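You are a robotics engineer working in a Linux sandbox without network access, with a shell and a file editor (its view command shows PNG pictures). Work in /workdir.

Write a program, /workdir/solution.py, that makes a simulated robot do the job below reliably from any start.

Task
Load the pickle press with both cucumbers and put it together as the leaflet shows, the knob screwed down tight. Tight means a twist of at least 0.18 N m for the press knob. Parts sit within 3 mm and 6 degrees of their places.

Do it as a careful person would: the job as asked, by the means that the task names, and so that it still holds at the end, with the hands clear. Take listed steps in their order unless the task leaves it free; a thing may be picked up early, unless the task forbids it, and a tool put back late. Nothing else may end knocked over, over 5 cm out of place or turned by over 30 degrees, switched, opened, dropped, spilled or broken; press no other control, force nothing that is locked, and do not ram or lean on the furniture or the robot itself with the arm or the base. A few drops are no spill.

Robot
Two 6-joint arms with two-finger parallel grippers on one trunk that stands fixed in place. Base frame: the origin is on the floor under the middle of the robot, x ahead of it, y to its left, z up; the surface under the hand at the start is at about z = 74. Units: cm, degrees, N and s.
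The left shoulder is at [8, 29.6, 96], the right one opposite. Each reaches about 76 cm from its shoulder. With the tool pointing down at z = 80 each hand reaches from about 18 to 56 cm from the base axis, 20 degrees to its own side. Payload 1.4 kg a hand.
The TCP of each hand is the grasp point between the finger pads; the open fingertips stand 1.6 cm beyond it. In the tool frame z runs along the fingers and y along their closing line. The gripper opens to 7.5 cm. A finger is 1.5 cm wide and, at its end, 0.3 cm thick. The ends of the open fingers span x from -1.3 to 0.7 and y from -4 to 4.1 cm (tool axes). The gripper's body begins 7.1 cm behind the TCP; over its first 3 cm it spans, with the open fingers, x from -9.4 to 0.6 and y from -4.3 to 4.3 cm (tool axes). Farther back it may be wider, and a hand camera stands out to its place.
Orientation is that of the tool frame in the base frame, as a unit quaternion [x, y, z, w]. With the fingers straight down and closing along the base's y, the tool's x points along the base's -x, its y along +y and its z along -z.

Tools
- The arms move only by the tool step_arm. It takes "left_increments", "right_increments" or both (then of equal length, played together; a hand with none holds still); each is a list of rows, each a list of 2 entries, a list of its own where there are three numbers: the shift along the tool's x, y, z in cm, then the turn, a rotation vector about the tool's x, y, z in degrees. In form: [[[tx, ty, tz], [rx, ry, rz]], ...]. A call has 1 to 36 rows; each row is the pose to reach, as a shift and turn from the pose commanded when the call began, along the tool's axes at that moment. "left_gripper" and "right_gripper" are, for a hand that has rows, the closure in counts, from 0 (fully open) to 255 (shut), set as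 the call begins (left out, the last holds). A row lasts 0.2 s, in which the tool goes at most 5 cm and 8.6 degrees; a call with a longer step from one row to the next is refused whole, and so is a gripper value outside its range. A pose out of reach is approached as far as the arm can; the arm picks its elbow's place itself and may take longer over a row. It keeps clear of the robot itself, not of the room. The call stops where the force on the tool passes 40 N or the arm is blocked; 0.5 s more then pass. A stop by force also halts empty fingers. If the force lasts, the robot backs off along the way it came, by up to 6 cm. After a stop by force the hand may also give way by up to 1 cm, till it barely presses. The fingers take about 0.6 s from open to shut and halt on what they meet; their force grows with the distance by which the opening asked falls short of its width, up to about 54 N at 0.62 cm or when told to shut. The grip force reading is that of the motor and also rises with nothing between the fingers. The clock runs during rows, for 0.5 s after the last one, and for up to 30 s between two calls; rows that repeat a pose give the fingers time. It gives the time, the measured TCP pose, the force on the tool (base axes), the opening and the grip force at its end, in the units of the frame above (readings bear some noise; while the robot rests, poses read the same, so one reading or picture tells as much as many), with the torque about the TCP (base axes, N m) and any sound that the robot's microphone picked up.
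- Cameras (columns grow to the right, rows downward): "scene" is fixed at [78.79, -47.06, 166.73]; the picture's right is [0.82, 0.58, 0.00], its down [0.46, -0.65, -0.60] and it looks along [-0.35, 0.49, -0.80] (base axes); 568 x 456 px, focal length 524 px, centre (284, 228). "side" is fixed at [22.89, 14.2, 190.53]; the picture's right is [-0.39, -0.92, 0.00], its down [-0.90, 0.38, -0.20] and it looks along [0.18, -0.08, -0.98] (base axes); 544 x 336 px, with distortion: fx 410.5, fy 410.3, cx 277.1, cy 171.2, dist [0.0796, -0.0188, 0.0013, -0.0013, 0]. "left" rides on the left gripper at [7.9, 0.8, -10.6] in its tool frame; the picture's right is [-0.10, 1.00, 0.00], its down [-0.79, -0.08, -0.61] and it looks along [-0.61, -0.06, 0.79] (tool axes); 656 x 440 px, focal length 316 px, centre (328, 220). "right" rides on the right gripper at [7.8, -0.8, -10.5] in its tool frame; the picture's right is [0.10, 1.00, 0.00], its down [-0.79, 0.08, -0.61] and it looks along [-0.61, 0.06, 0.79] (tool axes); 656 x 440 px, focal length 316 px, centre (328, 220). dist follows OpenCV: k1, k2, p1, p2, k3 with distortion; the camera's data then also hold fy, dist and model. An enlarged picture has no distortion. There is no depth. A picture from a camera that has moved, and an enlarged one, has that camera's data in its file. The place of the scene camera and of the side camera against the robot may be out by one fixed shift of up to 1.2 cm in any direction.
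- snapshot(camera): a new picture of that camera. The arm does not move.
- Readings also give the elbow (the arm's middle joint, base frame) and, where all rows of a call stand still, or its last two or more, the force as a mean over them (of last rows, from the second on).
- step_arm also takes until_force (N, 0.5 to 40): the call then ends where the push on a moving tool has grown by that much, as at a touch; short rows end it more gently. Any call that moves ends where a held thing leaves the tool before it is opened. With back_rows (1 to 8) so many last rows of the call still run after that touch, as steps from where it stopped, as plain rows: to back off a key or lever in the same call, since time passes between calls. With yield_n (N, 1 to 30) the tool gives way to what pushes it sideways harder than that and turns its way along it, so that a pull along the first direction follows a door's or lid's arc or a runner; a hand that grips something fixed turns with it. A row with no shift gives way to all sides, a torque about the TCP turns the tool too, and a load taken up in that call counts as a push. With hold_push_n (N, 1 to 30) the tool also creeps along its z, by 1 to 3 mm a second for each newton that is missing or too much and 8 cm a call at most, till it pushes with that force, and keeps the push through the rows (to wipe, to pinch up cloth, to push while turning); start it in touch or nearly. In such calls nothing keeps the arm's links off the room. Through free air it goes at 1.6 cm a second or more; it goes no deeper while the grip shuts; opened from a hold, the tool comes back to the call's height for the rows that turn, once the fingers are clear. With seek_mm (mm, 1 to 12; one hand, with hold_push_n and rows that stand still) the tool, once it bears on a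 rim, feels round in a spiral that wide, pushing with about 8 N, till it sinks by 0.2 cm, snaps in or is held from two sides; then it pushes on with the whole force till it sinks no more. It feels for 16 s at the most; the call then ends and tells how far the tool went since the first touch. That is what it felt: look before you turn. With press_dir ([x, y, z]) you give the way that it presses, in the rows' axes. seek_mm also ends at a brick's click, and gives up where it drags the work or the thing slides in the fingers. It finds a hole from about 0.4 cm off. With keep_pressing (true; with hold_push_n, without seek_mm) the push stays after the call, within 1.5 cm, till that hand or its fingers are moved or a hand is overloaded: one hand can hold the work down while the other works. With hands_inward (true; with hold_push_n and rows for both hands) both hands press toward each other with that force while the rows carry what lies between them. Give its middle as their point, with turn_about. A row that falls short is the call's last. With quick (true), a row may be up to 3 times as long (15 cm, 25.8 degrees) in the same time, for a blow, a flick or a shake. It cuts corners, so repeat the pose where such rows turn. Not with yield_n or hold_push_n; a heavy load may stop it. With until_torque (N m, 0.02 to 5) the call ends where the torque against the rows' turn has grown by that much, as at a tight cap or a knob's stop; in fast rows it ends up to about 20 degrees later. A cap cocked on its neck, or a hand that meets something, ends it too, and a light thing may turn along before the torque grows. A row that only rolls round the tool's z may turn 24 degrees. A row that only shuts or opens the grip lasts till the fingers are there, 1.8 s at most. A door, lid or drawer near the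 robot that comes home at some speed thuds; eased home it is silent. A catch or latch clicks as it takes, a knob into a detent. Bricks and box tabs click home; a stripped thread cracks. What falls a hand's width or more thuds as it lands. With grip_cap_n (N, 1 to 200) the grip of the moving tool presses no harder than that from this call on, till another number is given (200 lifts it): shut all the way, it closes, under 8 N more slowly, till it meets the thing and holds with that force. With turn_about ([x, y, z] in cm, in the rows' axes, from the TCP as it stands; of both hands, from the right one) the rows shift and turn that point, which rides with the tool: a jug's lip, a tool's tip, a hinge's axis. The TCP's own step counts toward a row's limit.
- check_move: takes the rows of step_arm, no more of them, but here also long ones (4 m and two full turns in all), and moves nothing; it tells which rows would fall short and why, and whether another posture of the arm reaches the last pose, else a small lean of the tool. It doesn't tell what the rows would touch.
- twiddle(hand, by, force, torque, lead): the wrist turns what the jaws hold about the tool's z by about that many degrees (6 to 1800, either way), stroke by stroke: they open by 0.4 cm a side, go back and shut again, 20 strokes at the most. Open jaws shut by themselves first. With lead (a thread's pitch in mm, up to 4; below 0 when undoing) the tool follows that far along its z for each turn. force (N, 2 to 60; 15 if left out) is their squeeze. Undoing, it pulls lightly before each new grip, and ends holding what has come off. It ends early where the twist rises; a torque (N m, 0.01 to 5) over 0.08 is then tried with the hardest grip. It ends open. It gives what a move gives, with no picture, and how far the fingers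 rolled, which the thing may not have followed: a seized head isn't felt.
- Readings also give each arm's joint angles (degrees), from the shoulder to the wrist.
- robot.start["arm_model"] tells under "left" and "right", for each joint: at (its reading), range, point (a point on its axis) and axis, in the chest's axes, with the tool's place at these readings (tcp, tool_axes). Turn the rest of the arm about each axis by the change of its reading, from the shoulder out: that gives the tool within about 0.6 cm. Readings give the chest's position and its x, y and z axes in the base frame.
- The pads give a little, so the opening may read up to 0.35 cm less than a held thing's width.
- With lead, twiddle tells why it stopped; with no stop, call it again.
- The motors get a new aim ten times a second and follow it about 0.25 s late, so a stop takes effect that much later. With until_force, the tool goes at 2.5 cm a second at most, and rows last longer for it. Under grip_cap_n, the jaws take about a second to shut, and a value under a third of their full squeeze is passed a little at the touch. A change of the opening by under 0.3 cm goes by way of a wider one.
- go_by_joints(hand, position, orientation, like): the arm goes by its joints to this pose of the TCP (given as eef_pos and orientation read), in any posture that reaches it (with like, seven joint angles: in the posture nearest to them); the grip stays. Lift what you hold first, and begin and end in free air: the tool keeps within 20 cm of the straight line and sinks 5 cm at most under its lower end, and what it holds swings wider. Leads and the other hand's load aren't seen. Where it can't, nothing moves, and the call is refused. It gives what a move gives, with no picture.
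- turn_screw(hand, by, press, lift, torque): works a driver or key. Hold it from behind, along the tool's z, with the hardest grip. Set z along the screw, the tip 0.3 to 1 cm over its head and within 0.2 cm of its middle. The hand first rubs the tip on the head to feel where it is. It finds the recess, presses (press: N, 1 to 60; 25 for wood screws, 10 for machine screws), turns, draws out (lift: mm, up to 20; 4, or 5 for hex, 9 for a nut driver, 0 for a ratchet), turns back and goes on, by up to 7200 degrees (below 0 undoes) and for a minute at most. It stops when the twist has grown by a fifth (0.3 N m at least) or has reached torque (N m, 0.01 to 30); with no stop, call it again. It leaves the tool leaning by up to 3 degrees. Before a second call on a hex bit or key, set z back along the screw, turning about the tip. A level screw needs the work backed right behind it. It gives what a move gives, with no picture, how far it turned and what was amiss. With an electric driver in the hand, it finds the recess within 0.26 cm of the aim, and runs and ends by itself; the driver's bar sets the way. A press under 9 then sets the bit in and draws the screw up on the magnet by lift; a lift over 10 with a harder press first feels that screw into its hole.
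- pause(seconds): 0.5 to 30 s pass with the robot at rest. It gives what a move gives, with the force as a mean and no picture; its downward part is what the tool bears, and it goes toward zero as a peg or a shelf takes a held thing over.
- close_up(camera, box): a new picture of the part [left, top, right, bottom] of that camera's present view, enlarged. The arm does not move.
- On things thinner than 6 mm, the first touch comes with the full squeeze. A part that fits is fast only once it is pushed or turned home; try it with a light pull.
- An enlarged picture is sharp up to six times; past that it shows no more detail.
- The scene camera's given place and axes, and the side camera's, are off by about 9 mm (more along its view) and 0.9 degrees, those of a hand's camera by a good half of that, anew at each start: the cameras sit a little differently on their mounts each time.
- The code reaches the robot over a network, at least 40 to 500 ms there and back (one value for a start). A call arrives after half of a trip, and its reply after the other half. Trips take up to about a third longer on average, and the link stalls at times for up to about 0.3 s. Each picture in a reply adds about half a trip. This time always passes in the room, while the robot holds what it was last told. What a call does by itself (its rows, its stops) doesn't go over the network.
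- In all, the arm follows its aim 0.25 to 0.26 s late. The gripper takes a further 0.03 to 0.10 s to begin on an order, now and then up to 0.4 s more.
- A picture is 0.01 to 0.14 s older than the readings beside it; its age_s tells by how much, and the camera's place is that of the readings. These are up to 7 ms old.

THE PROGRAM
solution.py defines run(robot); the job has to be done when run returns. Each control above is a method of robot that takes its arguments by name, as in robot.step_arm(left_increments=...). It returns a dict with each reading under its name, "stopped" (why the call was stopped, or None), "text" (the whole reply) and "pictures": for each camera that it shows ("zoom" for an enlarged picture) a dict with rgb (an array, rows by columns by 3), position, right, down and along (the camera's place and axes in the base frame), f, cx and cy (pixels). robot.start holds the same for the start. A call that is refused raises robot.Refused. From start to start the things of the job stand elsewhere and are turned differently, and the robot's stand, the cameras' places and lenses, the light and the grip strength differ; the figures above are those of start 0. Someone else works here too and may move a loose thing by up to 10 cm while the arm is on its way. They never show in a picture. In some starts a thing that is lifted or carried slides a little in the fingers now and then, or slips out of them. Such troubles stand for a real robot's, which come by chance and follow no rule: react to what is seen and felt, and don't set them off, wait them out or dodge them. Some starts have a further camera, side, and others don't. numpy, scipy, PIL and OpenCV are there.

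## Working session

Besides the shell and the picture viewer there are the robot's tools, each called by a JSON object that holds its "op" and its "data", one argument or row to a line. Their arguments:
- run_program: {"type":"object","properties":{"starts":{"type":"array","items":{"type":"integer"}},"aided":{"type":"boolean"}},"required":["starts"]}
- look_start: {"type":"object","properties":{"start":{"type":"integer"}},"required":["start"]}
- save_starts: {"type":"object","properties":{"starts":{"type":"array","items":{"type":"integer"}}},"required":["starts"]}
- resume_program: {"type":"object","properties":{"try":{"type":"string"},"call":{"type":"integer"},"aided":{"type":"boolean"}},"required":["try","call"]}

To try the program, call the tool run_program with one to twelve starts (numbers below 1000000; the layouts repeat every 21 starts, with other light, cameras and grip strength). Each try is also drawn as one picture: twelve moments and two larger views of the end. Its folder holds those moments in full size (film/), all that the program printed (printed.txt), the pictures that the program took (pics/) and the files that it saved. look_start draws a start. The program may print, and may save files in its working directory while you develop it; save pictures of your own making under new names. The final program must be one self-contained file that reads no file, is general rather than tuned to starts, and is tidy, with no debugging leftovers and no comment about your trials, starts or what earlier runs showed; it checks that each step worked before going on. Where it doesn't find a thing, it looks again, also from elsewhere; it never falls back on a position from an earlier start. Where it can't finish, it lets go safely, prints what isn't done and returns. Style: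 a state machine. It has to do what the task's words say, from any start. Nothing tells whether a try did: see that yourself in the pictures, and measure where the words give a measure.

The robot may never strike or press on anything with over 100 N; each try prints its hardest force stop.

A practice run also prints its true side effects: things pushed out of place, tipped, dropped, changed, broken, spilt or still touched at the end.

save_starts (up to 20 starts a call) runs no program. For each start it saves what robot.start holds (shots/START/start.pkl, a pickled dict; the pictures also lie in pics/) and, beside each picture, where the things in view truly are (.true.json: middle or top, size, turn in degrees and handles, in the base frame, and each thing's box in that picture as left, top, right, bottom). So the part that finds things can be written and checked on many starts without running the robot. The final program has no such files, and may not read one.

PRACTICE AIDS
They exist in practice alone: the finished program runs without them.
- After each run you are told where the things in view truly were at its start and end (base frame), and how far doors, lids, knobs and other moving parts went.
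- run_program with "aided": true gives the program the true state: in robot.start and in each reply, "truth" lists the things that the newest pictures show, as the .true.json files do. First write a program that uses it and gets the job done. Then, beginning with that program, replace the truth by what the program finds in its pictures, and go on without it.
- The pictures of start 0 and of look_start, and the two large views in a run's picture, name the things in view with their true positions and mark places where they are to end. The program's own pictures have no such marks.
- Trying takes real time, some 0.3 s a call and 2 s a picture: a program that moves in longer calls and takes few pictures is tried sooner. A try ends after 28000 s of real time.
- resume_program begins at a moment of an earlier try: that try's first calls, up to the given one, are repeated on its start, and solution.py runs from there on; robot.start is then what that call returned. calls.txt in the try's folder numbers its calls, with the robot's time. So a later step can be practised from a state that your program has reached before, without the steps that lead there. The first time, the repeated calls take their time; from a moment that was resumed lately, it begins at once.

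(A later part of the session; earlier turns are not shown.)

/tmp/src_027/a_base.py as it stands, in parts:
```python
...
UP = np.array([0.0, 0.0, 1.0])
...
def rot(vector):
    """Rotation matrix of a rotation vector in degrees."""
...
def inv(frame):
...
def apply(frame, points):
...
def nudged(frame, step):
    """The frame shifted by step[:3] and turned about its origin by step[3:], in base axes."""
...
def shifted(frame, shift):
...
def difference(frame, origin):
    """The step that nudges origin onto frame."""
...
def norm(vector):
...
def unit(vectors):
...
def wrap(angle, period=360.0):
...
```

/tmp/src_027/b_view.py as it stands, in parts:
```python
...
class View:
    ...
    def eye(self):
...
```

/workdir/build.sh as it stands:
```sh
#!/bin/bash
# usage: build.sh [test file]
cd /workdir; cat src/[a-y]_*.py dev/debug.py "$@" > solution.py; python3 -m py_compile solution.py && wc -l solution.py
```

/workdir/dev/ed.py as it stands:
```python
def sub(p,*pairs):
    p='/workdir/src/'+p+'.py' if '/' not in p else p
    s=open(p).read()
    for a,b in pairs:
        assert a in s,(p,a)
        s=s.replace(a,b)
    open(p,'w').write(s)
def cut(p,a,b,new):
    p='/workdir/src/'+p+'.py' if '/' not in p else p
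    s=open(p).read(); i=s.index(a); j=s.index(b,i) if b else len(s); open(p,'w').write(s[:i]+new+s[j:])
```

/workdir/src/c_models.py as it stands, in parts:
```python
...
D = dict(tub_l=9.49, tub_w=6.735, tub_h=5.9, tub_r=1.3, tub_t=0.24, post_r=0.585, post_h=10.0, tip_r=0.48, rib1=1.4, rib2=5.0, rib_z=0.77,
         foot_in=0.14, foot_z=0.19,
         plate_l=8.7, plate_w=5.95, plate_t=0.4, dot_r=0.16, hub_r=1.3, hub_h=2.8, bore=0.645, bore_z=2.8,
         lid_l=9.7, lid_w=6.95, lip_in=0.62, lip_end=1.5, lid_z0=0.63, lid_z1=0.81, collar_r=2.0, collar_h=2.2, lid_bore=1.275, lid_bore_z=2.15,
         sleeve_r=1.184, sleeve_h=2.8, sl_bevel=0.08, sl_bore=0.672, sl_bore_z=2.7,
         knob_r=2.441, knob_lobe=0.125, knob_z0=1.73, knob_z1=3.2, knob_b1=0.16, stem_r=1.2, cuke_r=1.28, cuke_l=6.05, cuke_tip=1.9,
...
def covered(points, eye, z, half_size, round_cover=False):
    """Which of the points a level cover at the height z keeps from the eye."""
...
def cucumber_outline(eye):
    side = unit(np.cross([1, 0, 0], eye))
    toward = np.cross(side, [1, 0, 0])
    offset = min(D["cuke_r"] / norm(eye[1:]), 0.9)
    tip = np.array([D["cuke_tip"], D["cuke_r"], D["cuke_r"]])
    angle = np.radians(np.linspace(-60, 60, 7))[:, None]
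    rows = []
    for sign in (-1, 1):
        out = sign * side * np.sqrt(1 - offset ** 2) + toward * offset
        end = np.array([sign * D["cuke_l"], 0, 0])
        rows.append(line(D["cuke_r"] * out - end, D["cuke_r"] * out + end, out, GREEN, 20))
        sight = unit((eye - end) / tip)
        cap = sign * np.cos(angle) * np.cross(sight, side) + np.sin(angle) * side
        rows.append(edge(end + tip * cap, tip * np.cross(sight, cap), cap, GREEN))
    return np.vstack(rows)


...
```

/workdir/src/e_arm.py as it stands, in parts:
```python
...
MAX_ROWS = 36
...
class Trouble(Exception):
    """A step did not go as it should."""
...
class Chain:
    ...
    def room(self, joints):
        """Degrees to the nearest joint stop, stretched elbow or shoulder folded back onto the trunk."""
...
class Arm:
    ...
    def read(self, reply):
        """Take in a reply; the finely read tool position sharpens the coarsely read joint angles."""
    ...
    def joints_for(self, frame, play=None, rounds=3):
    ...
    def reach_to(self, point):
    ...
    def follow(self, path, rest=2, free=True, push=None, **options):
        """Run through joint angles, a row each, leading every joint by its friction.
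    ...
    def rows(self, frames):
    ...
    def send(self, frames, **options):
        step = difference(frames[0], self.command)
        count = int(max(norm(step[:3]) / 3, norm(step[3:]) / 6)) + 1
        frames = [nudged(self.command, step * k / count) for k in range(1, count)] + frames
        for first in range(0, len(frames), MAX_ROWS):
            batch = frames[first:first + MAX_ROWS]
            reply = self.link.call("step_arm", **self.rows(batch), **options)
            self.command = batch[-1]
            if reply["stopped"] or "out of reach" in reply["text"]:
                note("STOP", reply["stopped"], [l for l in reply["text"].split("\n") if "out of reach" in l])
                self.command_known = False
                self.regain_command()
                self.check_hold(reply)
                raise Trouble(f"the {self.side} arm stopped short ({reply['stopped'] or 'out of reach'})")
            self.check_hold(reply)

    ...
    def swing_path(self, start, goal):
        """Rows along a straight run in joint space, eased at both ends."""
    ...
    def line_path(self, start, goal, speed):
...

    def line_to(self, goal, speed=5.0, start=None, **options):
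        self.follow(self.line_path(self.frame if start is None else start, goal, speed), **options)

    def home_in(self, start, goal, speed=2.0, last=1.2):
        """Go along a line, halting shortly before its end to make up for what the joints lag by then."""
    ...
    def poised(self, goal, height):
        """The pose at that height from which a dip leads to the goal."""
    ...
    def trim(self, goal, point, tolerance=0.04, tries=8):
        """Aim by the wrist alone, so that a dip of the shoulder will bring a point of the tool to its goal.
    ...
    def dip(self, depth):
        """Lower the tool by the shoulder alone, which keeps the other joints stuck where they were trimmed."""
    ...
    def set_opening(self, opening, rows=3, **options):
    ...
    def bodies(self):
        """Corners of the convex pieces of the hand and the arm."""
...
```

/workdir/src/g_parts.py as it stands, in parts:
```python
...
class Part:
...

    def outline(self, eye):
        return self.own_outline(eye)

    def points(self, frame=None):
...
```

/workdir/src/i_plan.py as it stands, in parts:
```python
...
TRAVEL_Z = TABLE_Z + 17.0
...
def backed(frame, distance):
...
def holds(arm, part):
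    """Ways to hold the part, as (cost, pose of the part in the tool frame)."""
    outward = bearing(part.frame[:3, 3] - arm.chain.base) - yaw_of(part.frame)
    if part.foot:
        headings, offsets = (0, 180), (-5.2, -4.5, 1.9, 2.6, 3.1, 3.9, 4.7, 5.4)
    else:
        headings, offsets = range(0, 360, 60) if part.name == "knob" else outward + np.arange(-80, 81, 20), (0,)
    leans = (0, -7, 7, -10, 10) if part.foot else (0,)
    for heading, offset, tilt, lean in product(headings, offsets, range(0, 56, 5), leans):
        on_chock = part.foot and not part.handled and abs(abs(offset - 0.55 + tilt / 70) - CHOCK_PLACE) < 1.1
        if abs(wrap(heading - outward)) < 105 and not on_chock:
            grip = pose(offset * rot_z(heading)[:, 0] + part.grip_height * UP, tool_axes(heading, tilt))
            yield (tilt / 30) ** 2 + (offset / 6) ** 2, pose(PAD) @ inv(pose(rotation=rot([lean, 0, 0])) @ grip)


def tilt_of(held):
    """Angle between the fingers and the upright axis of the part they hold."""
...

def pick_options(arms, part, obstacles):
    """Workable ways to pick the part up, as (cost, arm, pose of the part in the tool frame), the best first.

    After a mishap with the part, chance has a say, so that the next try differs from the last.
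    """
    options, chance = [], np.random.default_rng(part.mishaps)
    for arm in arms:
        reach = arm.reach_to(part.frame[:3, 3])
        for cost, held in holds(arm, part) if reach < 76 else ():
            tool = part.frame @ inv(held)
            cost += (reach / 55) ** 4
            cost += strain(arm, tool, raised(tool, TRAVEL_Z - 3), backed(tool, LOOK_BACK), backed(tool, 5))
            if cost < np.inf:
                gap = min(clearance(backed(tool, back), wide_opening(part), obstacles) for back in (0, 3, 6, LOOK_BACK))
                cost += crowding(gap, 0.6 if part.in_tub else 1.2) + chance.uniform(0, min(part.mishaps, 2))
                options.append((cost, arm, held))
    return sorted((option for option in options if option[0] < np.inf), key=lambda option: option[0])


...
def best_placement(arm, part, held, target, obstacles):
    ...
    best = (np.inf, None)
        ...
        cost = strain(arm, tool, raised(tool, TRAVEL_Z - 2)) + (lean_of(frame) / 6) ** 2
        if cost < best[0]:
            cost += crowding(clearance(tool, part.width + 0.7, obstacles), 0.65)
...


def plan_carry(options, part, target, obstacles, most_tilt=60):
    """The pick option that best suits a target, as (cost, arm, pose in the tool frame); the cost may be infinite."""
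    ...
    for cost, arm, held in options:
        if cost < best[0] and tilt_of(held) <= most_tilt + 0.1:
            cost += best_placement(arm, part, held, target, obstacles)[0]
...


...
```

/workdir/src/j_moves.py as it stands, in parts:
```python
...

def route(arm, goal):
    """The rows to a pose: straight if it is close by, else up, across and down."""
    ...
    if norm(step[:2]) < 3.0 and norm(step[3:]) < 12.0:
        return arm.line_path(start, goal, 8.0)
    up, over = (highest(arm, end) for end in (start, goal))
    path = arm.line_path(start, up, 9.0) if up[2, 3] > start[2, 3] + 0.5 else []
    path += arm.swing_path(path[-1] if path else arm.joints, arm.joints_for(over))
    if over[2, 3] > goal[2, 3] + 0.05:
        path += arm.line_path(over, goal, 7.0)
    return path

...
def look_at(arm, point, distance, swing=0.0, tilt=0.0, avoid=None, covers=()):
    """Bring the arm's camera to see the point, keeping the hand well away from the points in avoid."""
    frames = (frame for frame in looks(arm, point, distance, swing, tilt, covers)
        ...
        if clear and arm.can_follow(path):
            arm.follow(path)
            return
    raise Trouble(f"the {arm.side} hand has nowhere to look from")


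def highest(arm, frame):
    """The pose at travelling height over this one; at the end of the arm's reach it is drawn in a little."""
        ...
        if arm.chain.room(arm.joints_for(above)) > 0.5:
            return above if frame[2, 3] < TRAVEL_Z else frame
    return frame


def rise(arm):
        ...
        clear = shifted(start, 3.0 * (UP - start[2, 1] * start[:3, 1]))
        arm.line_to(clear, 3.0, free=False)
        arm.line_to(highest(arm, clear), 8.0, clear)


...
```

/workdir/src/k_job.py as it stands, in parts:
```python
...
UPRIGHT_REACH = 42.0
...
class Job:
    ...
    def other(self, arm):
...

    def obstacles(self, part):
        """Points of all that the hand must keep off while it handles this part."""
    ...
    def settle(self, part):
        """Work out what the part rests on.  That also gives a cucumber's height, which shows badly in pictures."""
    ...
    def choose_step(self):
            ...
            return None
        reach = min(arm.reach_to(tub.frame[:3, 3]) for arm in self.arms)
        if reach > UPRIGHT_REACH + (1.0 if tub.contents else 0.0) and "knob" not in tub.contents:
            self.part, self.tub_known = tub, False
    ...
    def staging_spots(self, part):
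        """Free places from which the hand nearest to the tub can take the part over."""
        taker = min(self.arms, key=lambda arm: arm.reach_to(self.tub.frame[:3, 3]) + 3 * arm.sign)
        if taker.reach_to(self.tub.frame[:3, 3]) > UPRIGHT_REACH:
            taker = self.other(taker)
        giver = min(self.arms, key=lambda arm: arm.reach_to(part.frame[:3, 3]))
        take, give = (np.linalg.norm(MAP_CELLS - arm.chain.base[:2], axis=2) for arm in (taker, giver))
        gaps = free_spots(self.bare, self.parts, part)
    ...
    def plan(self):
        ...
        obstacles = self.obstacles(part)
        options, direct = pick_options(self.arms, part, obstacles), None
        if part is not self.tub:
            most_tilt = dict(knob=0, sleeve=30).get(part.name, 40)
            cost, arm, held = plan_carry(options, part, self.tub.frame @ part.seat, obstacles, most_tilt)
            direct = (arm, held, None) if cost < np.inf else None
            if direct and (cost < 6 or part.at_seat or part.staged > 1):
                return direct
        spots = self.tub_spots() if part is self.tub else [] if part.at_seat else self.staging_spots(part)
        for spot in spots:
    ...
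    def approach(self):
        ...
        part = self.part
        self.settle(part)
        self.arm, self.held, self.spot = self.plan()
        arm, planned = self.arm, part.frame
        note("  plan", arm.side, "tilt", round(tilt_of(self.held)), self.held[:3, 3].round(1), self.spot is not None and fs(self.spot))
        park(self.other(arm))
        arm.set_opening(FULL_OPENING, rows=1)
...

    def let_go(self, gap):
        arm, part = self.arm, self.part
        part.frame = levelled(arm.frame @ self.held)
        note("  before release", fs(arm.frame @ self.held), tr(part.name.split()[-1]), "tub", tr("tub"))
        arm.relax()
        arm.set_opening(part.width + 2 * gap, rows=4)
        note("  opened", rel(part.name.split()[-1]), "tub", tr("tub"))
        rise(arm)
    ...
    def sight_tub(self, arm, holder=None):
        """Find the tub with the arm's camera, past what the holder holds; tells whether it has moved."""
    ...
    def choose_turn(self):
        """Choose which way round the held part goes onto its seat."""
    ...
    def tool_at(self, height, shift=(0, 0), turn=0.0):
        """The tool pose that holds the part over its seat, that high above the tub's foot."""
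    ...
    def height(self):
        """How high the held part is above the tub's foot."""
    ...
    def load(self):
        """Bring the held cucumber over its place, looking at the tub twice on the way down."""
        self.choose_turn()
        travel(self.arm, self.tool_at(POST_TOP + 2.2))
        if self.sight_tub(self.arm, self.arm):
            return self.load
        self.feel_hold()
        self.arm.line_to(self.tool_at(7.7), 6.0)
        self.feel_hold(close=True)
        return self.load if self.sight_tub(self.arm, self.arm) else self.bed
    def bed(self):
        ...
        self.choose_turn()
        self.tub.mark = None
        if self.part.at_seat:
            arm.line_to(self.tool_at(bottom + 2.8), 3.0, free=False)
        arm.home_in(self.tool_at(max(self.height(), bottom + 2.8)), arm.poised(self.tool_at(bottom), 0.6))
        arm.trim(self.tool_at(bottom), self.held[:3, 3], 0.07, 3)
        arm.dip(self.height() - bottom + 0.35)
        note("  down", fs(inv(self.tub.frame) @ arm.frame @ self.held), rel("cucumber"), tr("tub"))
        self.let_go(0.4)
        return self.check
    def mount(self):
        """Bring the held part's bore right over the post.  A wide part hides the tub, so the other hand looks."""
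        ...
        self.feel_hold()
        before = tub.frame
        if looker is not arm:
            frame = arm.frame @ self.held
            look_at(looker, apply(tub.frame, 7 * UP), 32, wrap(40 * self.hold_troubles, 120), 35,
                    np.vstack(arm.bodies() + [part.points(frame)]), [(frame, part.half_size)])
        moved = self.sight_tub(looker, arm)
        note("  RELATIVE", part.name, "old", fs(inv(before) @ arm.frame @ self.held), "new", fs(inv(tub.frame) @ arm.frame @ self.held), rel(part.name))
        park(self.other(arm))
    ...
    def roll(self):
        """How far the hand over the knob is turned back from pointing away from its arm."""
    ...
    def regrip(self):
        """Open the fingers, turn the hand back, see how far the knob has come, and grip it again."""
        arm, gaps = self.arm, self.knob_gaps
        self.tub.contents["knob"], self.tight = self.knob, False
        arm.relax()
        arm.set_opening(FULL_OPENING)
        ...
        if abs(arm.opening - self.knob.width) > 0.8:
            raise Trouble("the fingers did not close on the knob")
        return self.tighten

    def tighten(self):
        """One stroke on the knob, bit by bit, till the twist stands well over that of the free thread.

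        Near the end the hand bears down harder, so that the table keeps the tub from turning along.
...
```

```bash
cd /workdir && cat > tmp/ed1.py <<'EOF'
exec(open('/workdir/dev/ed.py').read())
# 1 knob only by an arm that stands upright over the tub
sub('k_job',
("""            most_tilt = dict(knob=0, sleeve=30).get(part.name, 40)
            cost, arm, held = plan_carry(options, part, self.tub.frame @ part.seat, obstacles, most_tilt)
""","""            most_tilt = dict(knob=0, sleeve=30).get(part.name, 40)
            most_reach = UPRIGHT_REACH + 1 if part is self.knob and not part.at_seat else np.inf
            fit = [(cost, arm, held) for cost, arm, held in options
                   if tilt_of(held) < most_tilt + 1 and arm.reach_to(self.tub.frame[:3, 3]) <= most_reach]
            cost, arm, held = plan_carry(fit, part, self.tub.frame @ part.seat, obstacles)
"""),
("""        taker = min(self.arms, key=lambda arm: arm.reach_to(self.tub.frame[:3, 3]) + 3 * arm.sign)
        if taker.reach_to(self.tub.frame[:3, 3]) > UPRIGHT_REACH:
            taker = self.other(taker)
        giver = min(self.arms, key=lambda arm: arm.reach_to(part.frame[:3, 3]))
""","""        taker, giver = self.nearest_arm(self.tub), self.nearest_arm(part)
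"""),
("""    def obstacles(self, part):""","""    def nearest_arm(self, part):
        return min(self.arms, key=lambda arm: arm.reach_to(part.frame[:3, 3]))

    def obstacles(self, part):"""),
("""        reach = min(arm.reach_to(tub.frame[:3, 3]) for arm in self.arms)
""","""        reach = self.nearest_arm(tub).reach_to(tub.frame[:3, 3])
"""),
("""            raise Trouble("the fingers did not close on the knob")
""","""            raise Trouble("the fingers did not close on the knob")
        if arm.reach_to(self.knob.frame[:3, 3]) > UPRIGHT_REACH + 2.5:
            inward = 2.0 * unit((arm.chain.base - self.knob.frame[:3, 3]) * [1, 1, 0])
            arm.line_to(shifted(arm.frame, inward), 2.0, free=False)
            self.knob.frame, self.tub.frame = shifted(self.knob.frame, inward), shifted(self.tub.frame, inward)
"""),
('''see how far the knob has come, and grip it again."""''','''see how far the knob has come, and grip it again.

        A press that has wandered toward the end of the arm's reach is drawn back by its knob.
        """'''),
# 3 cucumber
("""        if part.foot:
            across = self.held[:3, 1] * np.sign(self.held[1, 1])
            self.held[:3, :3] = rot(np.degrees(np.cross(across, [0, 1, 0]))) @ self.held[:3, :3]
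""",""),
("""            self.settle(part)
            planned = part.frame
        return self.grasp""","""            self.settle(part)
            if part.at_seat and part.period == 180:
                self.tub.frame = part.frame @ inv(planned) @ self.tub.frame
            planned = part.frame
        return self.grasp"""),
("""        self.choose_turn()
        self.tub.mark = None
        if self.part.at_seat:
            arm.line_to(self.tool_at(bottom + 2.8), 3.0, free=False)
        arm.home_in(self.tool_at(max(self.height(), bottom + 2.8)), arm.poised(self.tool_at(bottom), 0.6))
        arm.trim(self.tool_at(bottom), self.held[:3, 3], 0.07, 3)
""","""        self.tub.mark = None
        if self.part.at_seat:
            arm.dip(-0.7)
        else:
            self.choose_turn()
            arm.home_in(self.tool_at(self.height()), arm.poised(self.tool_at(bottom), 0.6))
        arm.trim(self.tool_at(bottom), self.held[:3, 3], 0.07, 3)
"""),
("""        arm.set_opening(part.width + 2 * gap, rows=4)
""","""        if part.foot:
            arm.set_opening(part.width + 0.35, rows=6)
        arm.set_opening(part.width + 2 * gap, rows=4)
"""),
("""    def let_go(self, gap):
""",'''    def let_go(self, gap):
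        """Open the fingers and draw them away; a cucumber first comes to rest between them, so it doesn't roll."""
'''),
# 4 looker with nowhere to look
("""        before = tub.frame
        if looker is not arm:
            frame = arm.frame @ self.held
            look_at(looker, apply(tub.frame, 7 * UP), 32, wrap(40 * self.hold_troubles, 120), 35,
                    np.vstack(arm.bodies() + [part.points(frame)]), [(frame, part.half_size)])
        moved = self.sight_tub(looker, arm)
""","""        before, frame = tub.frame, arm.frame @ self.held
        in_sight = looker is arm or look_at(looker, apply(tub.frame, 7 * UP), 32, wrap(40 * self.hold_troubles, 120), 35,
                                            np.vstack(arm.bodies() + [part.points(frame)]), [(frame, part.half_size)])
        moved = in_sight and self.sight_tub(looker, arm)
"""),
("options, direct = pick_options(self.arms, part, obstacles), None","options, direct = pick_options(self.arms, part, obstacles, self.tub), None"),
)
sub('j_moves',
('''keeping the hand well away from the points in avoid."""''','''keeping well away from the points in avoid; tells whether it can."""'''),
("""            arm.follow(path)
            return
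    raise Trouble(f"the {arm.side} hand has nowhere to look from")
""","""            arm.follow(path)
            return True
    return False
"""),
("""def route(arm, goal):""",'''def way(arm, start, goal, speed):
    """Rows along a line, or by the joints where the line would lead out of reach."""
    try:
        return arm.line_path(start, goal, speed)
    except Trouble:
        return arm.swing_path(arm.joints_for(start), arm.joints_for(goal))


def route(arm, goal):'''),
("        return arm.line_path(start, goal, 8.0)\n    up","        return way(arm, start, goal, 8.0)\n    up"),
("arm.line_path(start, up, 9.0)","way(arm, start, up, 9.0)"),
("arm.line_path(over, goal, 7.0)","way(arm, over, goal, 7.0)"),
("""            return above if frame[2, 3] < TRAVEL_Z else frame
    return frame
""","""            return above if frame[2, 3] < TRAVEL_Z else frame
    return arm.poised(frame, max(TRAVEL_Z - frame[2, 3], 0))
"""),
("""        arm.line_to(clear, 3.0, free=False)
        arm.line_to(highest(arm, clear), 8.0, clear)
""","""        if arm.chain.room(arm.joints_for(clear)) < -1:
            clear = arm.poised(start, 3.0)
        arm.follow(way(arm, start, clear, 3.0), free=False)
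        arm.follow(way(arm, clear, highest(arm, clear), 8.0))
"""))
sub('e_arm',
("""        step = difference(frames[0], self.command)
        count = int(max(norm(step[:3]) / 3, norm(step[3:]) / 6)) + 1
        frames = [nudged(self.command, step * k / count) for k in range(1, count)] + frames
        for first in range(0, len(frames), MAX_ROWS):
            batch = frames[first:first + MAX_ROWS]
""","""        rows = []
        for last, frame in zip([self.command] + frames, frames):
            step = difference(frame, last)
            count = int(max(norm(step[:3]) / 4.5, norm(step[3:]) / 8)) + 1
            rows += [nudged(last, step * (k + 1) / count) for k in range(count)]
        for first in range(0, len(rows), MAX_ROWS):
            batch = rows[first:first + MAX_ROWS]
"""),
("""    def line_to(self, goal, speed=5.0, start=None, **options):
        self.follow(self.line_path(self.frame if start is None else start, goal, speed), **options)""",
"""    def line_to(self, goal, speed=5.0, **options):
        self.follow(self.line_path(self.frame, goal, speed), **options)"""))
sub('i_plan',
("def pick_options(arms, part, obstacles):","def pick_options(arms, part, obstacles, tub):"),
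("""                options.append((cost, arm, held))
    return sorted((option""","""                if part is not tub and not part.in_tub:
                    cost += 4 * tub.hides(part, apply(backed(tool, 3), arm.mount[:3, 3]))
                options.append((cost, arm, held))
    return sorted((option"""))
sub('g_parts',
("""    def outline(self, eye):
        inside = self.contents
""",'''    def hides(self, part, eye):
        """The share of a part outside it that the tub keeps from the eye."""
        inward = inv(self.frame)
        return covered(apply(inward, part.points()), apply(inward, eye), D["tub_h"], self.half_size).mean()

    def outline(self, eye):
        inside = self.contents
'''))
EOF
python3 tmp/ed1.py && grep -n "look_at(" src/*.py && ./build.sh
```

```text
src/j_moves.py:31:def look_at(arm, point, distance, swing=0.0, tilt=0.0, avoid=None, covers=()):
src/k_job.py:140:                look_at(self.arm, apply(self.tub.frame, 4 * UP), distance, swing, tilt)
src/k_job.py:383:        in_sight = looker is arm or look_at(looker, apply(tub.frame, 7 * UP), 32, wrap(40 * self.hold_troubles, 120), 35,
src/k_job.py:433:        look_at(arm, apply(tub.frame, 4 * UP), 26, wrap(40 * self.part.mishaps, 120))
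src/k_job.py:580:            look_at(arm, part.frame[:3, 3], distance, swing)
2197 solution.py
```

```bash
cd /workdir && python3 - <<'EOF'
exec(open('/workdir/dev/ed.py').read())
sub('i_plan',("def plan_carry(options, part, target, obstacles, most_tilt=60):","def plan_carry(options, part, target, obstacles):"),
("        if cost < best[0] and tilt_of(held) <= most_tilt + 0.1:","        if cost < best[0]:"))
EOF
./build.sh
```

```text
2197 solution.py
```

{"op": "run_program", "data": {
  "starts": [13,14,15,16,17,18,19,24,25],
  "aided": true
}}

```text
start 13: the program ran to its end; ended at 1096 s after 531 calls; force stops 0; side effects: none; picture: runs/030_start13/film.png
truly, at the start (base frame, cm): pickle tub middle [43.9, 17.7, 79.0], turned -8.0 degrees; cucumber middle [50.1, 50.9, 75.7], turned 0.0 degrees; cucumber middle [48.9, 45.2, 75.7], turned 0.0 degrees; press plate middle [49.5, 35.2, 75.8], turned 0.0 degrees; press sleeve middle [50.7, -15.4, 75.8], turned 79.0 degrees; press lid middle [49.0, -2.5, 75.5], turned -2.0 degrees; press knob middle [50.7, -25.0, 75.6], turned -13.0 degrees; cucumber tray middle [49.5, 41.2, 74.6], turned -90.0 degrees
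truly, at the end (base frame, cm): pickle tub middle [43.7, 18.3, 79.0], turned -9.0 degrees; cucumber middle [43.2, 14.6, 75.7], turned -9.0 degrees; cucumber middle [44.2, 21.4, 75.7], turned -10.0 degrees; press plate middle [43.7, 18.3, 78.3], turned -9.0 degrees; press sleeve middle [43.7, 18.3, 81.1], turned 147.0 degrees; press lid middle [43.8, 18.3, 80.5], turned -9.0 degrees; press knob middle [43.7, 18.3, 84.2], turned 55.0 degrees; cucumber tray middle [49.5, 41.2, 74.6], turned -90.0 degrees
not done: the second cucumber is not in its place

start 14: the program ran to its end; ended at 1091 s after 539 calls; force stops 0; side effects: none; picture: runs/030_start14/film.png
truly, at the start (base frame, cm): pickle tub middle [54.2, 5.8, 79.0], turned -96.0 degrees; cucumber middle [54.2, 42.1, 75.7], turned 14.0 degrees; cucumber middle [54.4, 36.3, 75.7], turned 14.0 degrees; press plate middle [57.5, 26.7, 75.8], turned 14.0 degrees; press sleeve middle [54.8, -37.9, 75.4], turned 76.0 degrees; press lid middle [56.5, -19.5, 75.5], turned 84.0 degrees; press knob middle [74.6, -37.8, 75.6], turned -11.0 degrees; cucumber tray middle [56.0, 32.6, 74.6], turned -76.0 degrees
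truly, at the end (base frame, cm): pickle tub middle [32.8, 0.0, 79.0], turned -103.0 degrees; cucumber middle [29.5, 0.8, 75.7], turned -103.0 degrees; cucumber middle [35.8, -0.7, 75.7], turned -103.0 degrees; press plate middle [32.7, 0.0, 78.3], turned -103.0 degrees; press sleeve middle [32.7, 0.0, 81.1], turned 129.0 degrees; press lid middle [32.8, 0.0, 80.5], turned 77.0 degrees; press knob middle [32.8, 0.0, 84.2], turned -36.0 degrees; cucumber tray middle [56.0, 32.5, 74.6], turned -76.0 degrees
trouble: it slipped out of the right hand
trouble: the knob is not in the fingers as it should be
trouble: the knob is not in the fingers as it should be
trouble: the knob is not in the fingers as it should be
done: the press is loaded and screwed tight

start 15: the program ran to its end; ended at 1349 s after 648 calls; force stops 0; side effects: none; picture: runs/030_start15/film.png
truly, at the start (base frame, cm): pickle tub middle [56.0, 5.4, 79.0], turned -100.0 degrees; cucumber middle [57.3, 41.0, 75.7], turned 4.0 degrees; cucumber middle [56.5, 35.2, 75.7], turned 4.0 degrees; press plate middle [57.7, 25.2, 75.8], turned 4.0 degrees; press sleeve middle [53.8, -29.9, 75.8], turned 58.0 degrees; press lid middle [59.5, -15.1, 75.5], turned 0.0 degrees; press knob middle [37.0, -12.5, 75.6], turned -154.0 degrees; oak tray middle [59.5, -19.7, 74.6], turned -90.0 degrees; cucumber tray middle [57.3, 31.2, 74.6], turned -86.0 degrees
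truly, at the end (base frame, cm): pickle tub middle [30.7, 6.3, 79.0], turned -104.0 degrees; cucumber middle [34.0, 5.7, 75.7], turned -104.0 degrees; cucumber middle [27.3, 7.0, 75.7], turned -107.0 degrees; press plate middle [30.7, 6.4, 78.3], turned -104.0 degrees; press sleeve middle [30.7, 6.4, 81.1], turned 112.0 degrees; press lid middle [30.7, 6.4, 80.5], turned 76.0 degrees; press knob middle [30.7, 6.3, 84.2], turned 148.0 degrees; cucumber tray middle [57.3, 31.0, 74.6], turned -87.0 degrees
trouble: the tub cannot be set down as it is held
trouble: the tub cannot be set down as it is held
trouble: the tub cannot be set down as it is held
done: the press is loaded and screwed tight

start 16: the program ran to its end; ended at 1103 s after 530 calls; force stops 0; side effects: none; picture: runs/030_start16/film.png
truly, at the start (base frame, cm): pickle tub middle [54.0, 5.2, 79.0], turned -85.0 degrees; cucumber middle [52.7, 41.7, 75.7], turned -3.0 degrees; cucumber middle [51.3, 36.0, 75.7], turned -3.0 degrees; press plate middle [51.4, 26.0, 75.8], turned -3.0 degrees; press sleeve middle [40.9, -32.9, 75.4], turned -40.0 degrees; press lid middle [54.5, -15.1, 75.5], turned 0.0 degrees; press knob middle [53.7, -40.8, 75.6], turned -78.0 degrees; cucumber tray middle [51.7, 32.0, 74.6], turned -93.0 degrees; oak tray middle [54.5, -19.7, 74.6], turned -90.0 degrees
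truly, at the end (base frame, cm): pickle tub middle [35.0, 1.0, 79.0], turned -96.0 degrees; cucumber middle [31.5, 1.2, 75.7], turned -96.0 degrees; cucumber middle [38.2, 0.6, 75.7], turned -96.0 degrees; press plate middle [34.9, 1.0, 78.3], turned -96.0 degrees; press sleeve middle [35.0, 0.9, 81.1], turned -3.0 degrees; press lid middle [34.9, 1.0, 80.5], turned 84.0 degrees; press knob middle [35.0, 1.0, 84.2], turned -167.0 degrees; cucumber tray middle [51.7, 32.0, 74.6], turned -93.0 degrees; oak tray middle [54.5, -19.7, 74.6], turned -90.0 degrees
not done: the second cucumber is not in its place

start 17: the program ran to its end; ended at 893 s after 463 calls; force stops 0; side effects: none; picture: runs/030_start17/film.png
truly, at the start (base frame, cm): pickle tub middle [56.3, 0.1, 79.0], turned -179.0 degrees; cucumber middle [54.7, 37.6, 75.7], turned 0.0 degrees; cucumber middle [53.5, 31.9, 75.7], turned 0.0 degrees; press plate middle [54.1, 21.8, 75.8], turned 0.0 degrees; press sleeve middle [55.4, -31.6, 75.8], turned 23.0 degrees; press lid middle [54.5, -20.1, 75.5], turned 0.0 degrees; press knob middle [38.5, -14.1, 75.6], turned -178.0 degrees; cucumber tray middle [54.1, 27.8, 74.6], turned -90.0 degrees; oak tray middle [54.5, -24.7, 74.6], turned -90.0 degrees
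truly, at the end (base frame, cm): pickle tub middle [31.7, 0.9, 79.0], turned 177.0 degrees; cucumber middle [31.6, -2.4, 75.7], turned -3.0 degrees; cucumber middle [31.9, 4.1, 75.7], turned -3.0 degrees; press plate middle [31.7, 0.9, 78.3], turned -4.0 degrees; press sleeve middle [31.7, 0.9, 81.1], turned 70.0 degrees; press lid middle [31.7, 0.9, 80.5], turned -3.0 degrees; press knob middle [31.7, 0.9, 84.2], turned -178.0 degrees; cucumber tray middle [54.1, 27.8, 74.6], turned -90.0 degrees; oak tray middle [54.5, -24.7, 74.6], turned -90.0 degrees
trouble: the tub cannot be set down as it is held
trouble: the tub cannot be set down as it is held
done: the press is loaded and screwed tight

start 18: the program ran to its end; ended at 811 s after 410 calls; force stops 0; side effects: none; picture: runs/030_start18/film.png
truly, at the start (base frame, cm): pickle tub middle [54.7, 11.5, 79.0], turned 4.0 degrees; cucumber middle [51.6, 45.0, 75.7], turned 0.0 degrees; cucumber middle [50.3, 39.3, 75.7], turned 0.0 degrees; press plate middle [50.9, 29.3, 75.8], turned 0.0 degrees; press sleeve middle [34.9, -10.1, 75.4], turned 179.0 degrees; press lid middle [54.5, -10.1, 75.5], turned 0.0 degrees; press knob middle [67.2, -30.7, 75.6], turned -22.0 degrees; cucumber tray middle [50.9, 35.3, 74.6], turned -90.0 degrees
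truly, at the end (base frame, cm): pickle tub middle [32.0, 1.4, 79.0], turned 4.0 degrees; cucumber middle [32.3, -1.8, 75.7], turned 5.0 degrees; cucumber middle [31.7, 4.6, 75.7], turned 3.0 degrees; press plate middle [31.9, 1.3, 78.3], turned 4.0 degrees; press sleeve middle [31.9, 1.3, 81.1], turned -106.0 degrees; press lid middle [31.9, 1.4, 80.5], turned 4.0 degrees; press knob middle [67.2, -30.8, 75.6], turned -22.0 degrees; cucumber tray middle [50.9, 35.3, 74.6], turned -90.0 degrees
trouble: it slipped out of the left hand
trouble: it slipped out of the right hand
trouble: the knob is not in the fingers as it should be
trouble: the knob is not in the fingers as it should be
trouble: the knob is not in the fingers as it should be
trouble: the knob is not in the fingers as it should be
trouble: the knob is not in the fingers as it should be
trouble: the knob is not in the fingers as it should be
trouble: the knob is not in the fingers as it should be
not done: the knob is not in its place; the knob is not tight

start 19: the program ran to its end; ended at 1091 s after 470 calls; force stops 0; side effects: none; picture: runs/030_start19/film.png
truly, at the start (base frame, cm): pickle tub middle [53.9, 10.8, 79.0], turned -86.0 degrees; cucumber middle [54.5, 45.9, 75.7], turned -3.0 degrees; cucumber middle [52.9, 40.3, 75.7], turned -3.0 degrees; press plate middle [53.0, 30.2, 75.8], turned -3.0 degrees; press sleeve middle [40.8, 17.1, 75.4], turned 15.0 degrees; press lid middle [53.3, -10.3, 75.5], turned 3.0 degrees; press knob middle [53.2, -34.0, 75.6], turned 135.0 degrees; cucumber tray middle [53.3, 36.2, 74.6], turned -93.0 degrees; oak tray middle [53.6, -14.9, 74.6], turned -87.0 degrees
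truly, at the end (base frame, cm): pickle tub middle [30.6, 2.8, 79.0], turned -98.0 degrees; cucumber middle [27.2, 3.3, 75.7], turned -95.0 degrees; cucumber middle [33.6, 2.4, 75.7], turned -97.0 degrees; press plate middle [30.5, 2.9, 78.3], turned -98.0 degrees; press sleeve middle [30.6, 2.8, 81.1], turned -24.0 degrees; press lid middle [30.7, 2.8, 80.5], turned 82.0 degrees; press knob middle [30.6, 2.8, 84.2], turned 55.0 degrees; cucumber tray middle [53.3, 36.1, 74.6], turned -93.0 degrees
done: the press is loaded and screwed tight

start 24: the program ran to its end; ended at 1064 s after 490 calls; force stops 0; side effects: none; picture: runs/030_start24/film.png
truly, at the start (base frame, cm): pickle tub middle [53.0, 6.4, 79.0], turned -98.0 degrees; cucumber middle [54.9, 42.0, 75.7], turned -3.0 degrees; cucumber middle [53.5, 36.4, 75.7], turned -3.0 degrees; press plate middle [53.6, 26.3, 75.8], turned -3.0 degrees; press sleeve middle [54.0, -30.4, 75.8], turned -113.0 degrees; press lid middle [54.5, -15.1, 75.5], turned 0.0 degrees; press knob middle [38.2, -4.0, 75.6], turned -122.0 degrees; cucumber tray middle [53.9, 32.3, 74.6], turned -93.0 degrees
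truly, at the end (base frame, cm): pickle tub middle [31.3, 12.6, 79.0], turned -99.0 degrees; cucumber middle [34.5, 12.2, 75.7], turned -100.0 degrees; cucumber middle [28.1, 13.0, 75.7], turned -99.0 degrees; press plate middle [31.2, 12.6, 78.3], turned -99.0 degrees; press sleeve middle [31.3, 12.7, 81.1], turned -52.0 degrees; press lid middle [31.2, 12.7, 80.5], turned 81.0 degrees; press knob middle [31.3, 12.6, 84.2], turned 167.0 degrees; cucumber tray middle [53.9, 32.4, 74.6], turned -93.0 degrees; oak tray middle [54.5, -19.7, 74.6], turned -90.0 degrees
trouble: the knob is not in the fingers as it should be
trouble: the knob is not in the fingers as it should be
trouble: the knob is not in the fingers as it should be
done: the press is loaded and screwed tight

start 25: the program ran to its end; ended at 980 s after 494 calls; force stops 0; side effects: none; picture: runs/030_start25/film.png
truly, at the start (base frame, cm): pickle tub middle [55.5, 1.5, 79.0], turned -83.0 degrees; cucumber middle [52.8, 39.5, 75.7], turned -8.0 degrees; cucumber middle [50.8, 34.0, 75.7], turned -8.0 degrees; press plate middle [50.0, 24.0, 75.8], turned -8.0 degrees; press sleeve middle [44.5, -29.1, 75.8], turned -62.0 degrees; press lid middle [52.2, -19.0, 75.5], turned 1.0 degrees; press knob middle [39.9, -5.7, 75.6], turned 147.0 degrees; cucumber tray middle [50.8, 29.9, 74.6], turned -98.0 degrees; oak tray middle [52.3, -23.6, 74.6], turned -89.0 degrees
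truly, at the end (base frame, cm): pickle tub middle [32.7, 10.5, 79.0], turned -84.0 degrees; cucumber middle [29.2, 10.2, 75.7], turned -84.0 degrees; cucumber middle [35.7, 10.7, 75.7], turned -84.0 degrees; press plate middle [32.6, 10.5, 78.3], turned -84.0 degrees; press sleeve middle [32.7, 10.4, 81.1], turned 50.0 degrees; press lid middle [32.7, 10.4, 80.5], turned 96.0 degrees; press knob middle [32.7, 10.5, 84.2], turned 94.0 degrees; cucumber tray middle [50.8, 29.9, 74.6], turned -98.0 degrees; oak tray middle [52.3, -23.6, 74.6], turned -89.0 degrees
done: the press is loaded and screwed tight
```

```bash
cd /workdir; cat dev/cuk.py; ./py dev/cuk.py runs/030* | cut -c1-200
```

```text
exec(open('/workdir/dev/lib.py').read())
import re
def mine(line,sgn):
    out=[]
    for m in re.finditer(r"'\[(.*?)\] y(\S+) l\S+ t(\d+)'",line):
        p=np.array(m[1].split(),float)
        if abs(p[1])<6 and abs(p[0])<3 and p[1]*sgn>0: return (p[:2]*flip).round(2).tolist(),int(m[3])
for d in sys.argv[1:]:
    lines=open(d+'/notes.txt').read().split('\n')
    for f in sorted(glob.glob(d+'/s*_bed.pkl')):
        c=int(f.split('/s')[-1][:4])
        job=loadstate(f); arm,part,tub=job.arm,job.part,job.tub
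        truth=_U(open(f,'rb')).load()[3]
        flip=1 if abs(wrap(truth['tub']['yaw']-yaw_of(tub.frame)))<90 else -1
        cost,turn=best_placement(arm,part,job.held,tub.frame@part.seat,job.obstacles(part))
        if turn is None: print('none'); continue
        tool=tub.frame@part.seat@turn@inv(job.held)
        seg=[l for l in lines if l and c-12<=int(l.split()[0])<=c+22]
        dn=[l for l in seg if '  down' in l and int(l.split()[0])>c]; ck=[l for l in seg if 'CHECK '+part.name in l and int(l.split()[0])>c]; op=[l for l in seg if 'opened' in l and int(l.split()[0])>c]
        gr=[l.split()[3] for l in seg if 'gripped' in l]
        if not dn or not ck: continue
        r=inv(tub.frame)@tool; sgn=np.sign(part.seat[1,3])*flip
        rad=abs(wrap(bearing(tool[:3,3]-arm.chain.base)-yaw_of(tub.frame),180))
        print(d[-2:],c,part.name[:3],arm.side[0],'R' if part.at_seat else ' ','rad',round(rad),'tilt',round(tilt_of(job.held)),'pad %.1f'%apply(r,PAD)[0],'roll',round(lean_of(turn)),'post %.2f'%min(clearance(shifted(tool,h*UP),o,tub.post()) for h in (0,2,4,6) for o in (2.6,3.4)),'rim %.2f'%clearance(tool,3.4,tub.rim()),gr[:1], 'est',re.search(r'down (\[.*?\])',dn[0])[1],mine(dn[0],sgn),mine(op[0],sgn),mine(ck[0],sgn))
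13 71 fir l   rad 6 tilt 8 pad 2.5 roll 0 post 0.57 rim 0.42 ['2.5'] est [-0.01  3.17  1.67] ([-0.04, 3.13], 11) ([-0.13, 3.11], 11) ([-0.13, 3.11], 11)
13 102 sec l   rad 14 tilt 11 pad 3.3 roll 7 post 0.60 rim 0.52 ['2.5'] est [-0.11 -3.06  1.62] ([-0.15, -3.25], 5) ([-0.12, -3.45], 11) ([-0.12, -3.45], 11)
13 128 sec l R rad 15 tilt 11 pad 2.4 roll 3 post 0.52 rim 0.27 ['2.52'] est [-0.07 -3.31  1.68] ([-0.04, -3.34], 13) ([-0.07, -3.85], 29) ([-0.07, -3.85], 29)
13 155 sec l R rad 15 tilt 11 pad 2.4 roll 3 post 0.57 rim 0.27 ['2.52'] est [-0.07 -3.23  1.52] ([-0.02, -3.44], 32) ([-0.11, -3.55], 34) ([-0.11, -3.55], 34)
13 181 sec l R rad 15 tilt 11 pad 2.3 roll 3 post 0.46 rim 0.30 ['2.52'] est [ 0.07 -3.22  1.6 ] ([0.06, -3.32], 36) ([0.01, -3.63], 34) ([0.01, -3.63], 34)
14 92 fir l   rad 57 tilt 27 pad -4.7 roll 7 post 0.19 rim 1.05 ['2.5'] est [0.05 2.99 1.63] ([0.04, 2.93], 18) ([0.02, 3.13], 14) ([0.01, 3.22], 11)
14 124 sec l   rad 41 tilt 23 pad 5.2 roll 3 post 0.66 rim 0.74 ['2.49'] est [ 0.01 -3.07  1.66] ([-0.74, -3.01], 4) ([-0.63, -3.1], 7) ([-0.63, -3.1], 7)
14 150 sec r R rad 28 tilt 12 pad -3.1 roll 0 post 0.45 rim 0.45 ['2.5'] est [-0.02 -3.22  1.79] ([-0.09, -3.34], 12) ([-0.09, -3.34], 11) ([-0.09, -3.34], 11)
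15 120 fir l   rad 47 tilt 27 pad -5.8 roll 0 post 0.56 rim 0.21 ['2.52'] est [-0.08  3.14  1.77] ([-0.29, 3.31], 12) ([-0.32, 3.41], 11) ([-0.32, 3.41], 11)
15 145 fir r R rad 16 tilt 14 pad 4.1 roll 3 post 1.39 rim 0.17 ['2.52'] est [-0.22  3.22  1.63] ([-0.22, 3.43], 10) ([-0.24, 3.53], 11) ([-0.24, 3.53], 11)
15 172 fir l R rad 51 tilt 14 pad -3.1 roll 0 post 0.42 rim 0.62 ['2.52'] est [0.03 3.33 1.68] ([-0.1, 3.35], 12) ([-0.12, 3.45], 11) ([-0.12, 3.45], 11)
15 198 fir l R rad 50 tilt 14 pad -3.1 roll 0 post 0.39 rim 0.56 ['2.52'] est [-0.11  3.16  1.72] ([-0.18, 3.23], 13) ([-0.12, 3.45], 11) ([-0.12, 3.45], 11)
15 229 sec l   rad 68 tilt 27 pad 5.1 roll 7 post 0.38 rim 0.71 ['2.48'] est [ 0.01 -3.06  1.65] ([-0.08, -2.98], 18) ([-0.13, -3.71], 11) ([-0.13, -3.71], 11)
15 254 sec l R rad 57 tilt 12 pad -2.8 roll 3 post 0.81 rim 0.41 ['2.48'] est [-0.13 -3.18  1.61] ([0.04, -3.06], 9) ([0.08, -3.76], 34) ([0.06, -3.67], 34)
15 282 sec r R rad 24 tilt 11 pad 2.5 roll 0 post 0.58 rim 0.32 ['2.52'] est [ 0.04 -3.33  1.7 ] ([0.04, -3.57], 34) ([0.04, -3.57], 34) ([0.04, -3.57], 34)
15 309 sec r R rad 24 tilt 14 pad 3.4 roll 0 post 0.68 rim 0.54 ['2.48'] est [ 0.15 -3.24  1.63] ([0.1, -3.35], 35) ([0.1, -3.35], 34) ([0.1, -3.35], 34)
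16 92 fir l   rad 38 tilt 9 pad 2.6 roll 0 post 0.68 rim 0.36 ['2.52'] est [0.03 3.13 1.81] ([0.09, 3.3], 12) ([0.09, 3.3], 11) ([0.09, 3.3], 11)
16 126 sec l   rad 30 tilt 10 pad 3.3 roll 7 post 0.60 rim 0.51 ['2.52'] est [ 0.07 -3.05  1.8 ] ([0.34, -2.94], 4) ([0.33, -3.14], 11) ([0.33, -3.14], 11)
16 151 sec l R rad 30 tilt 14 pad 3.2 roll 0 post 0.53 rim 0.63 ['2.52'] est [ 0.18 -3.1   1.71] ([0.23, -3.13], 11) ([0.21, -3.33], 11) ([0.21, -3.33], 11)
16 178 sec l R rad 30 tilt 14 pad 3.1 roll 0 post 0.39 rim 0.55 ['2.52'] est [ 0.03 -3.12  1.67] ([0.12, -3.22], 13) ([0.1, -3.42], 11) ([0.1, -3.42], 11)
16 204 sec r R rad 41 tilt 8 pad -2.5 roll 0 post 0.63 rim 0.38 ['2.52'] est [ 0.27 -3.31  1.65] ([0.2, -3.43], 11) ([0.2, -3.43], 11) ([0.2, -3.43], 11)
17 96 fir l   rad 43 tilt 26 pad 5.7 roll 0 post 0.48 rim 0.29 ['2.5'] est [0.05 3.21 1.69] ([-0.04, 3.11], 11) ([-0.03, 3.21], 11) ([-0.03, 3.21], 11)
17 127 sec l   rad 48 tilt 26 pad 5.8 roll 0 post 0.57 rim 0.29 ['2.5'] est [ 0.03 -3.23  1.64] ([0.03, -3.21], 11) ([0.03, -3.21], 11) ([0.03, -3.21], 11)
18 115 fir l   rad 44 tilt 18 pad 4.0 roll 0 post 0.51 rim 0.57 ['2.52'] est [-0.1   3.3   1.54] ([-0.57, 3.25], 11) ([-0.57, 3.35], 11) ([-0.57, 3.35], 11)
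18 150 fir r R rad 46 tilt 15 pad 3.9 roll 3 post 1.18 rim 0.15 ['2.52'] est [0.12 3.22 1.77] ([-0.07, 3.31], 12) ([-0.07, 3.31], 11) ([-0.08, 3.21], 11)
18 184 sec l   rad 48 tilt 26 pad 5.9 roll 0 post 0.69 rim 0.29 ['2.48'] est [ 0.05 -3.14  1.71] ([0.07, -3.31], 12) ([0.18, -3.22], 11) ([0.18, -3.22], 11)
19 91 fir l   rad 39 tilt 15 pad 3.5 roll 0 post 0.76 rim 0.54 ['2.53'] est [0.21 3.26 1.94] ([0.17, 3.2], 18) ([0.27, 3.29], 11) ([0.27, 3.29], 11)
19 115 fir l R rad 39 tilt 15 pad 3.4 roll 0 post 0.68 rim 0.53 ['2.53'] est [0.02 3.18 1.77] ([0.06, 3.1], 9) ([0.06, 3.0], 11) ([0.06, 3.0], 11)
19 148 sec l   rad 40 tilt 27 pad -4.6 roll 7 post 0.10 rim 1.05 ['2.53'] est [-0.08 -3.11  1.49] ([-0.07, -3.2], 7) ([0.02, -3.41], 11) ([0.02, -3.41], 11)
24 91 fir l   rad 53 tilt 26 pad -5.8 roll 0 post 0.56 rim 0.31 ['2.5'] est [0.06 3.22 1.72] ([-0.11, 3.22], 12) ([-0.09, 3.12], 11) ([-0.09, 3.12], 11)
24 122 sec l   rad 76 tilt 27 pad 4.9 roll 7 post 0.27 rim 0.88 ['2.5'] est [-0.01 -3.12  1.6 ] ([-0.02, -3.04], 15) ([-0.06, -3.45], 11) ([-0.06, -3.45], 11)
24 147 sec l R rad 63 tilt 11 pad -2.6 roll 3 post 0.71 rim 0.37 ['2.54'] est [-0.06 -3.25  1.7 ] ([0.12, -3.32], 12) ([0.12, -3.32], 11) ([0.12, -3.32], 11)
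25 99 fir l   rad 43 tilt 12 pad 3.3 roll 0 post 0.59 rim 0.42 ['2.51'] est [0.12 3.24 1.76] ([0.34, 3.09], 11) ([0.34, 3.09], 11) ([0.34, 3.09], 11)
25 124 fir l R rad 43 tilt 13 pad 3.2 roll 0 post 0.54 rim 0.43 ['2.51'] est [0.07 3.22 1.73] ([0.14, 3.12], 11) ([0.14, 3.12], 11) ([0.14, 3.12], 11)
25 156 sec l   rad 33 tilt 26 pad 5.7 roll 3 post 0.43 rim 0.45 ['2.49'] est [-0.01 -3.13  1.77] ([-0.08, -3.34], 9) ([-0.1, -3.44], 11) ([-0.1, -3.44], 11)
```

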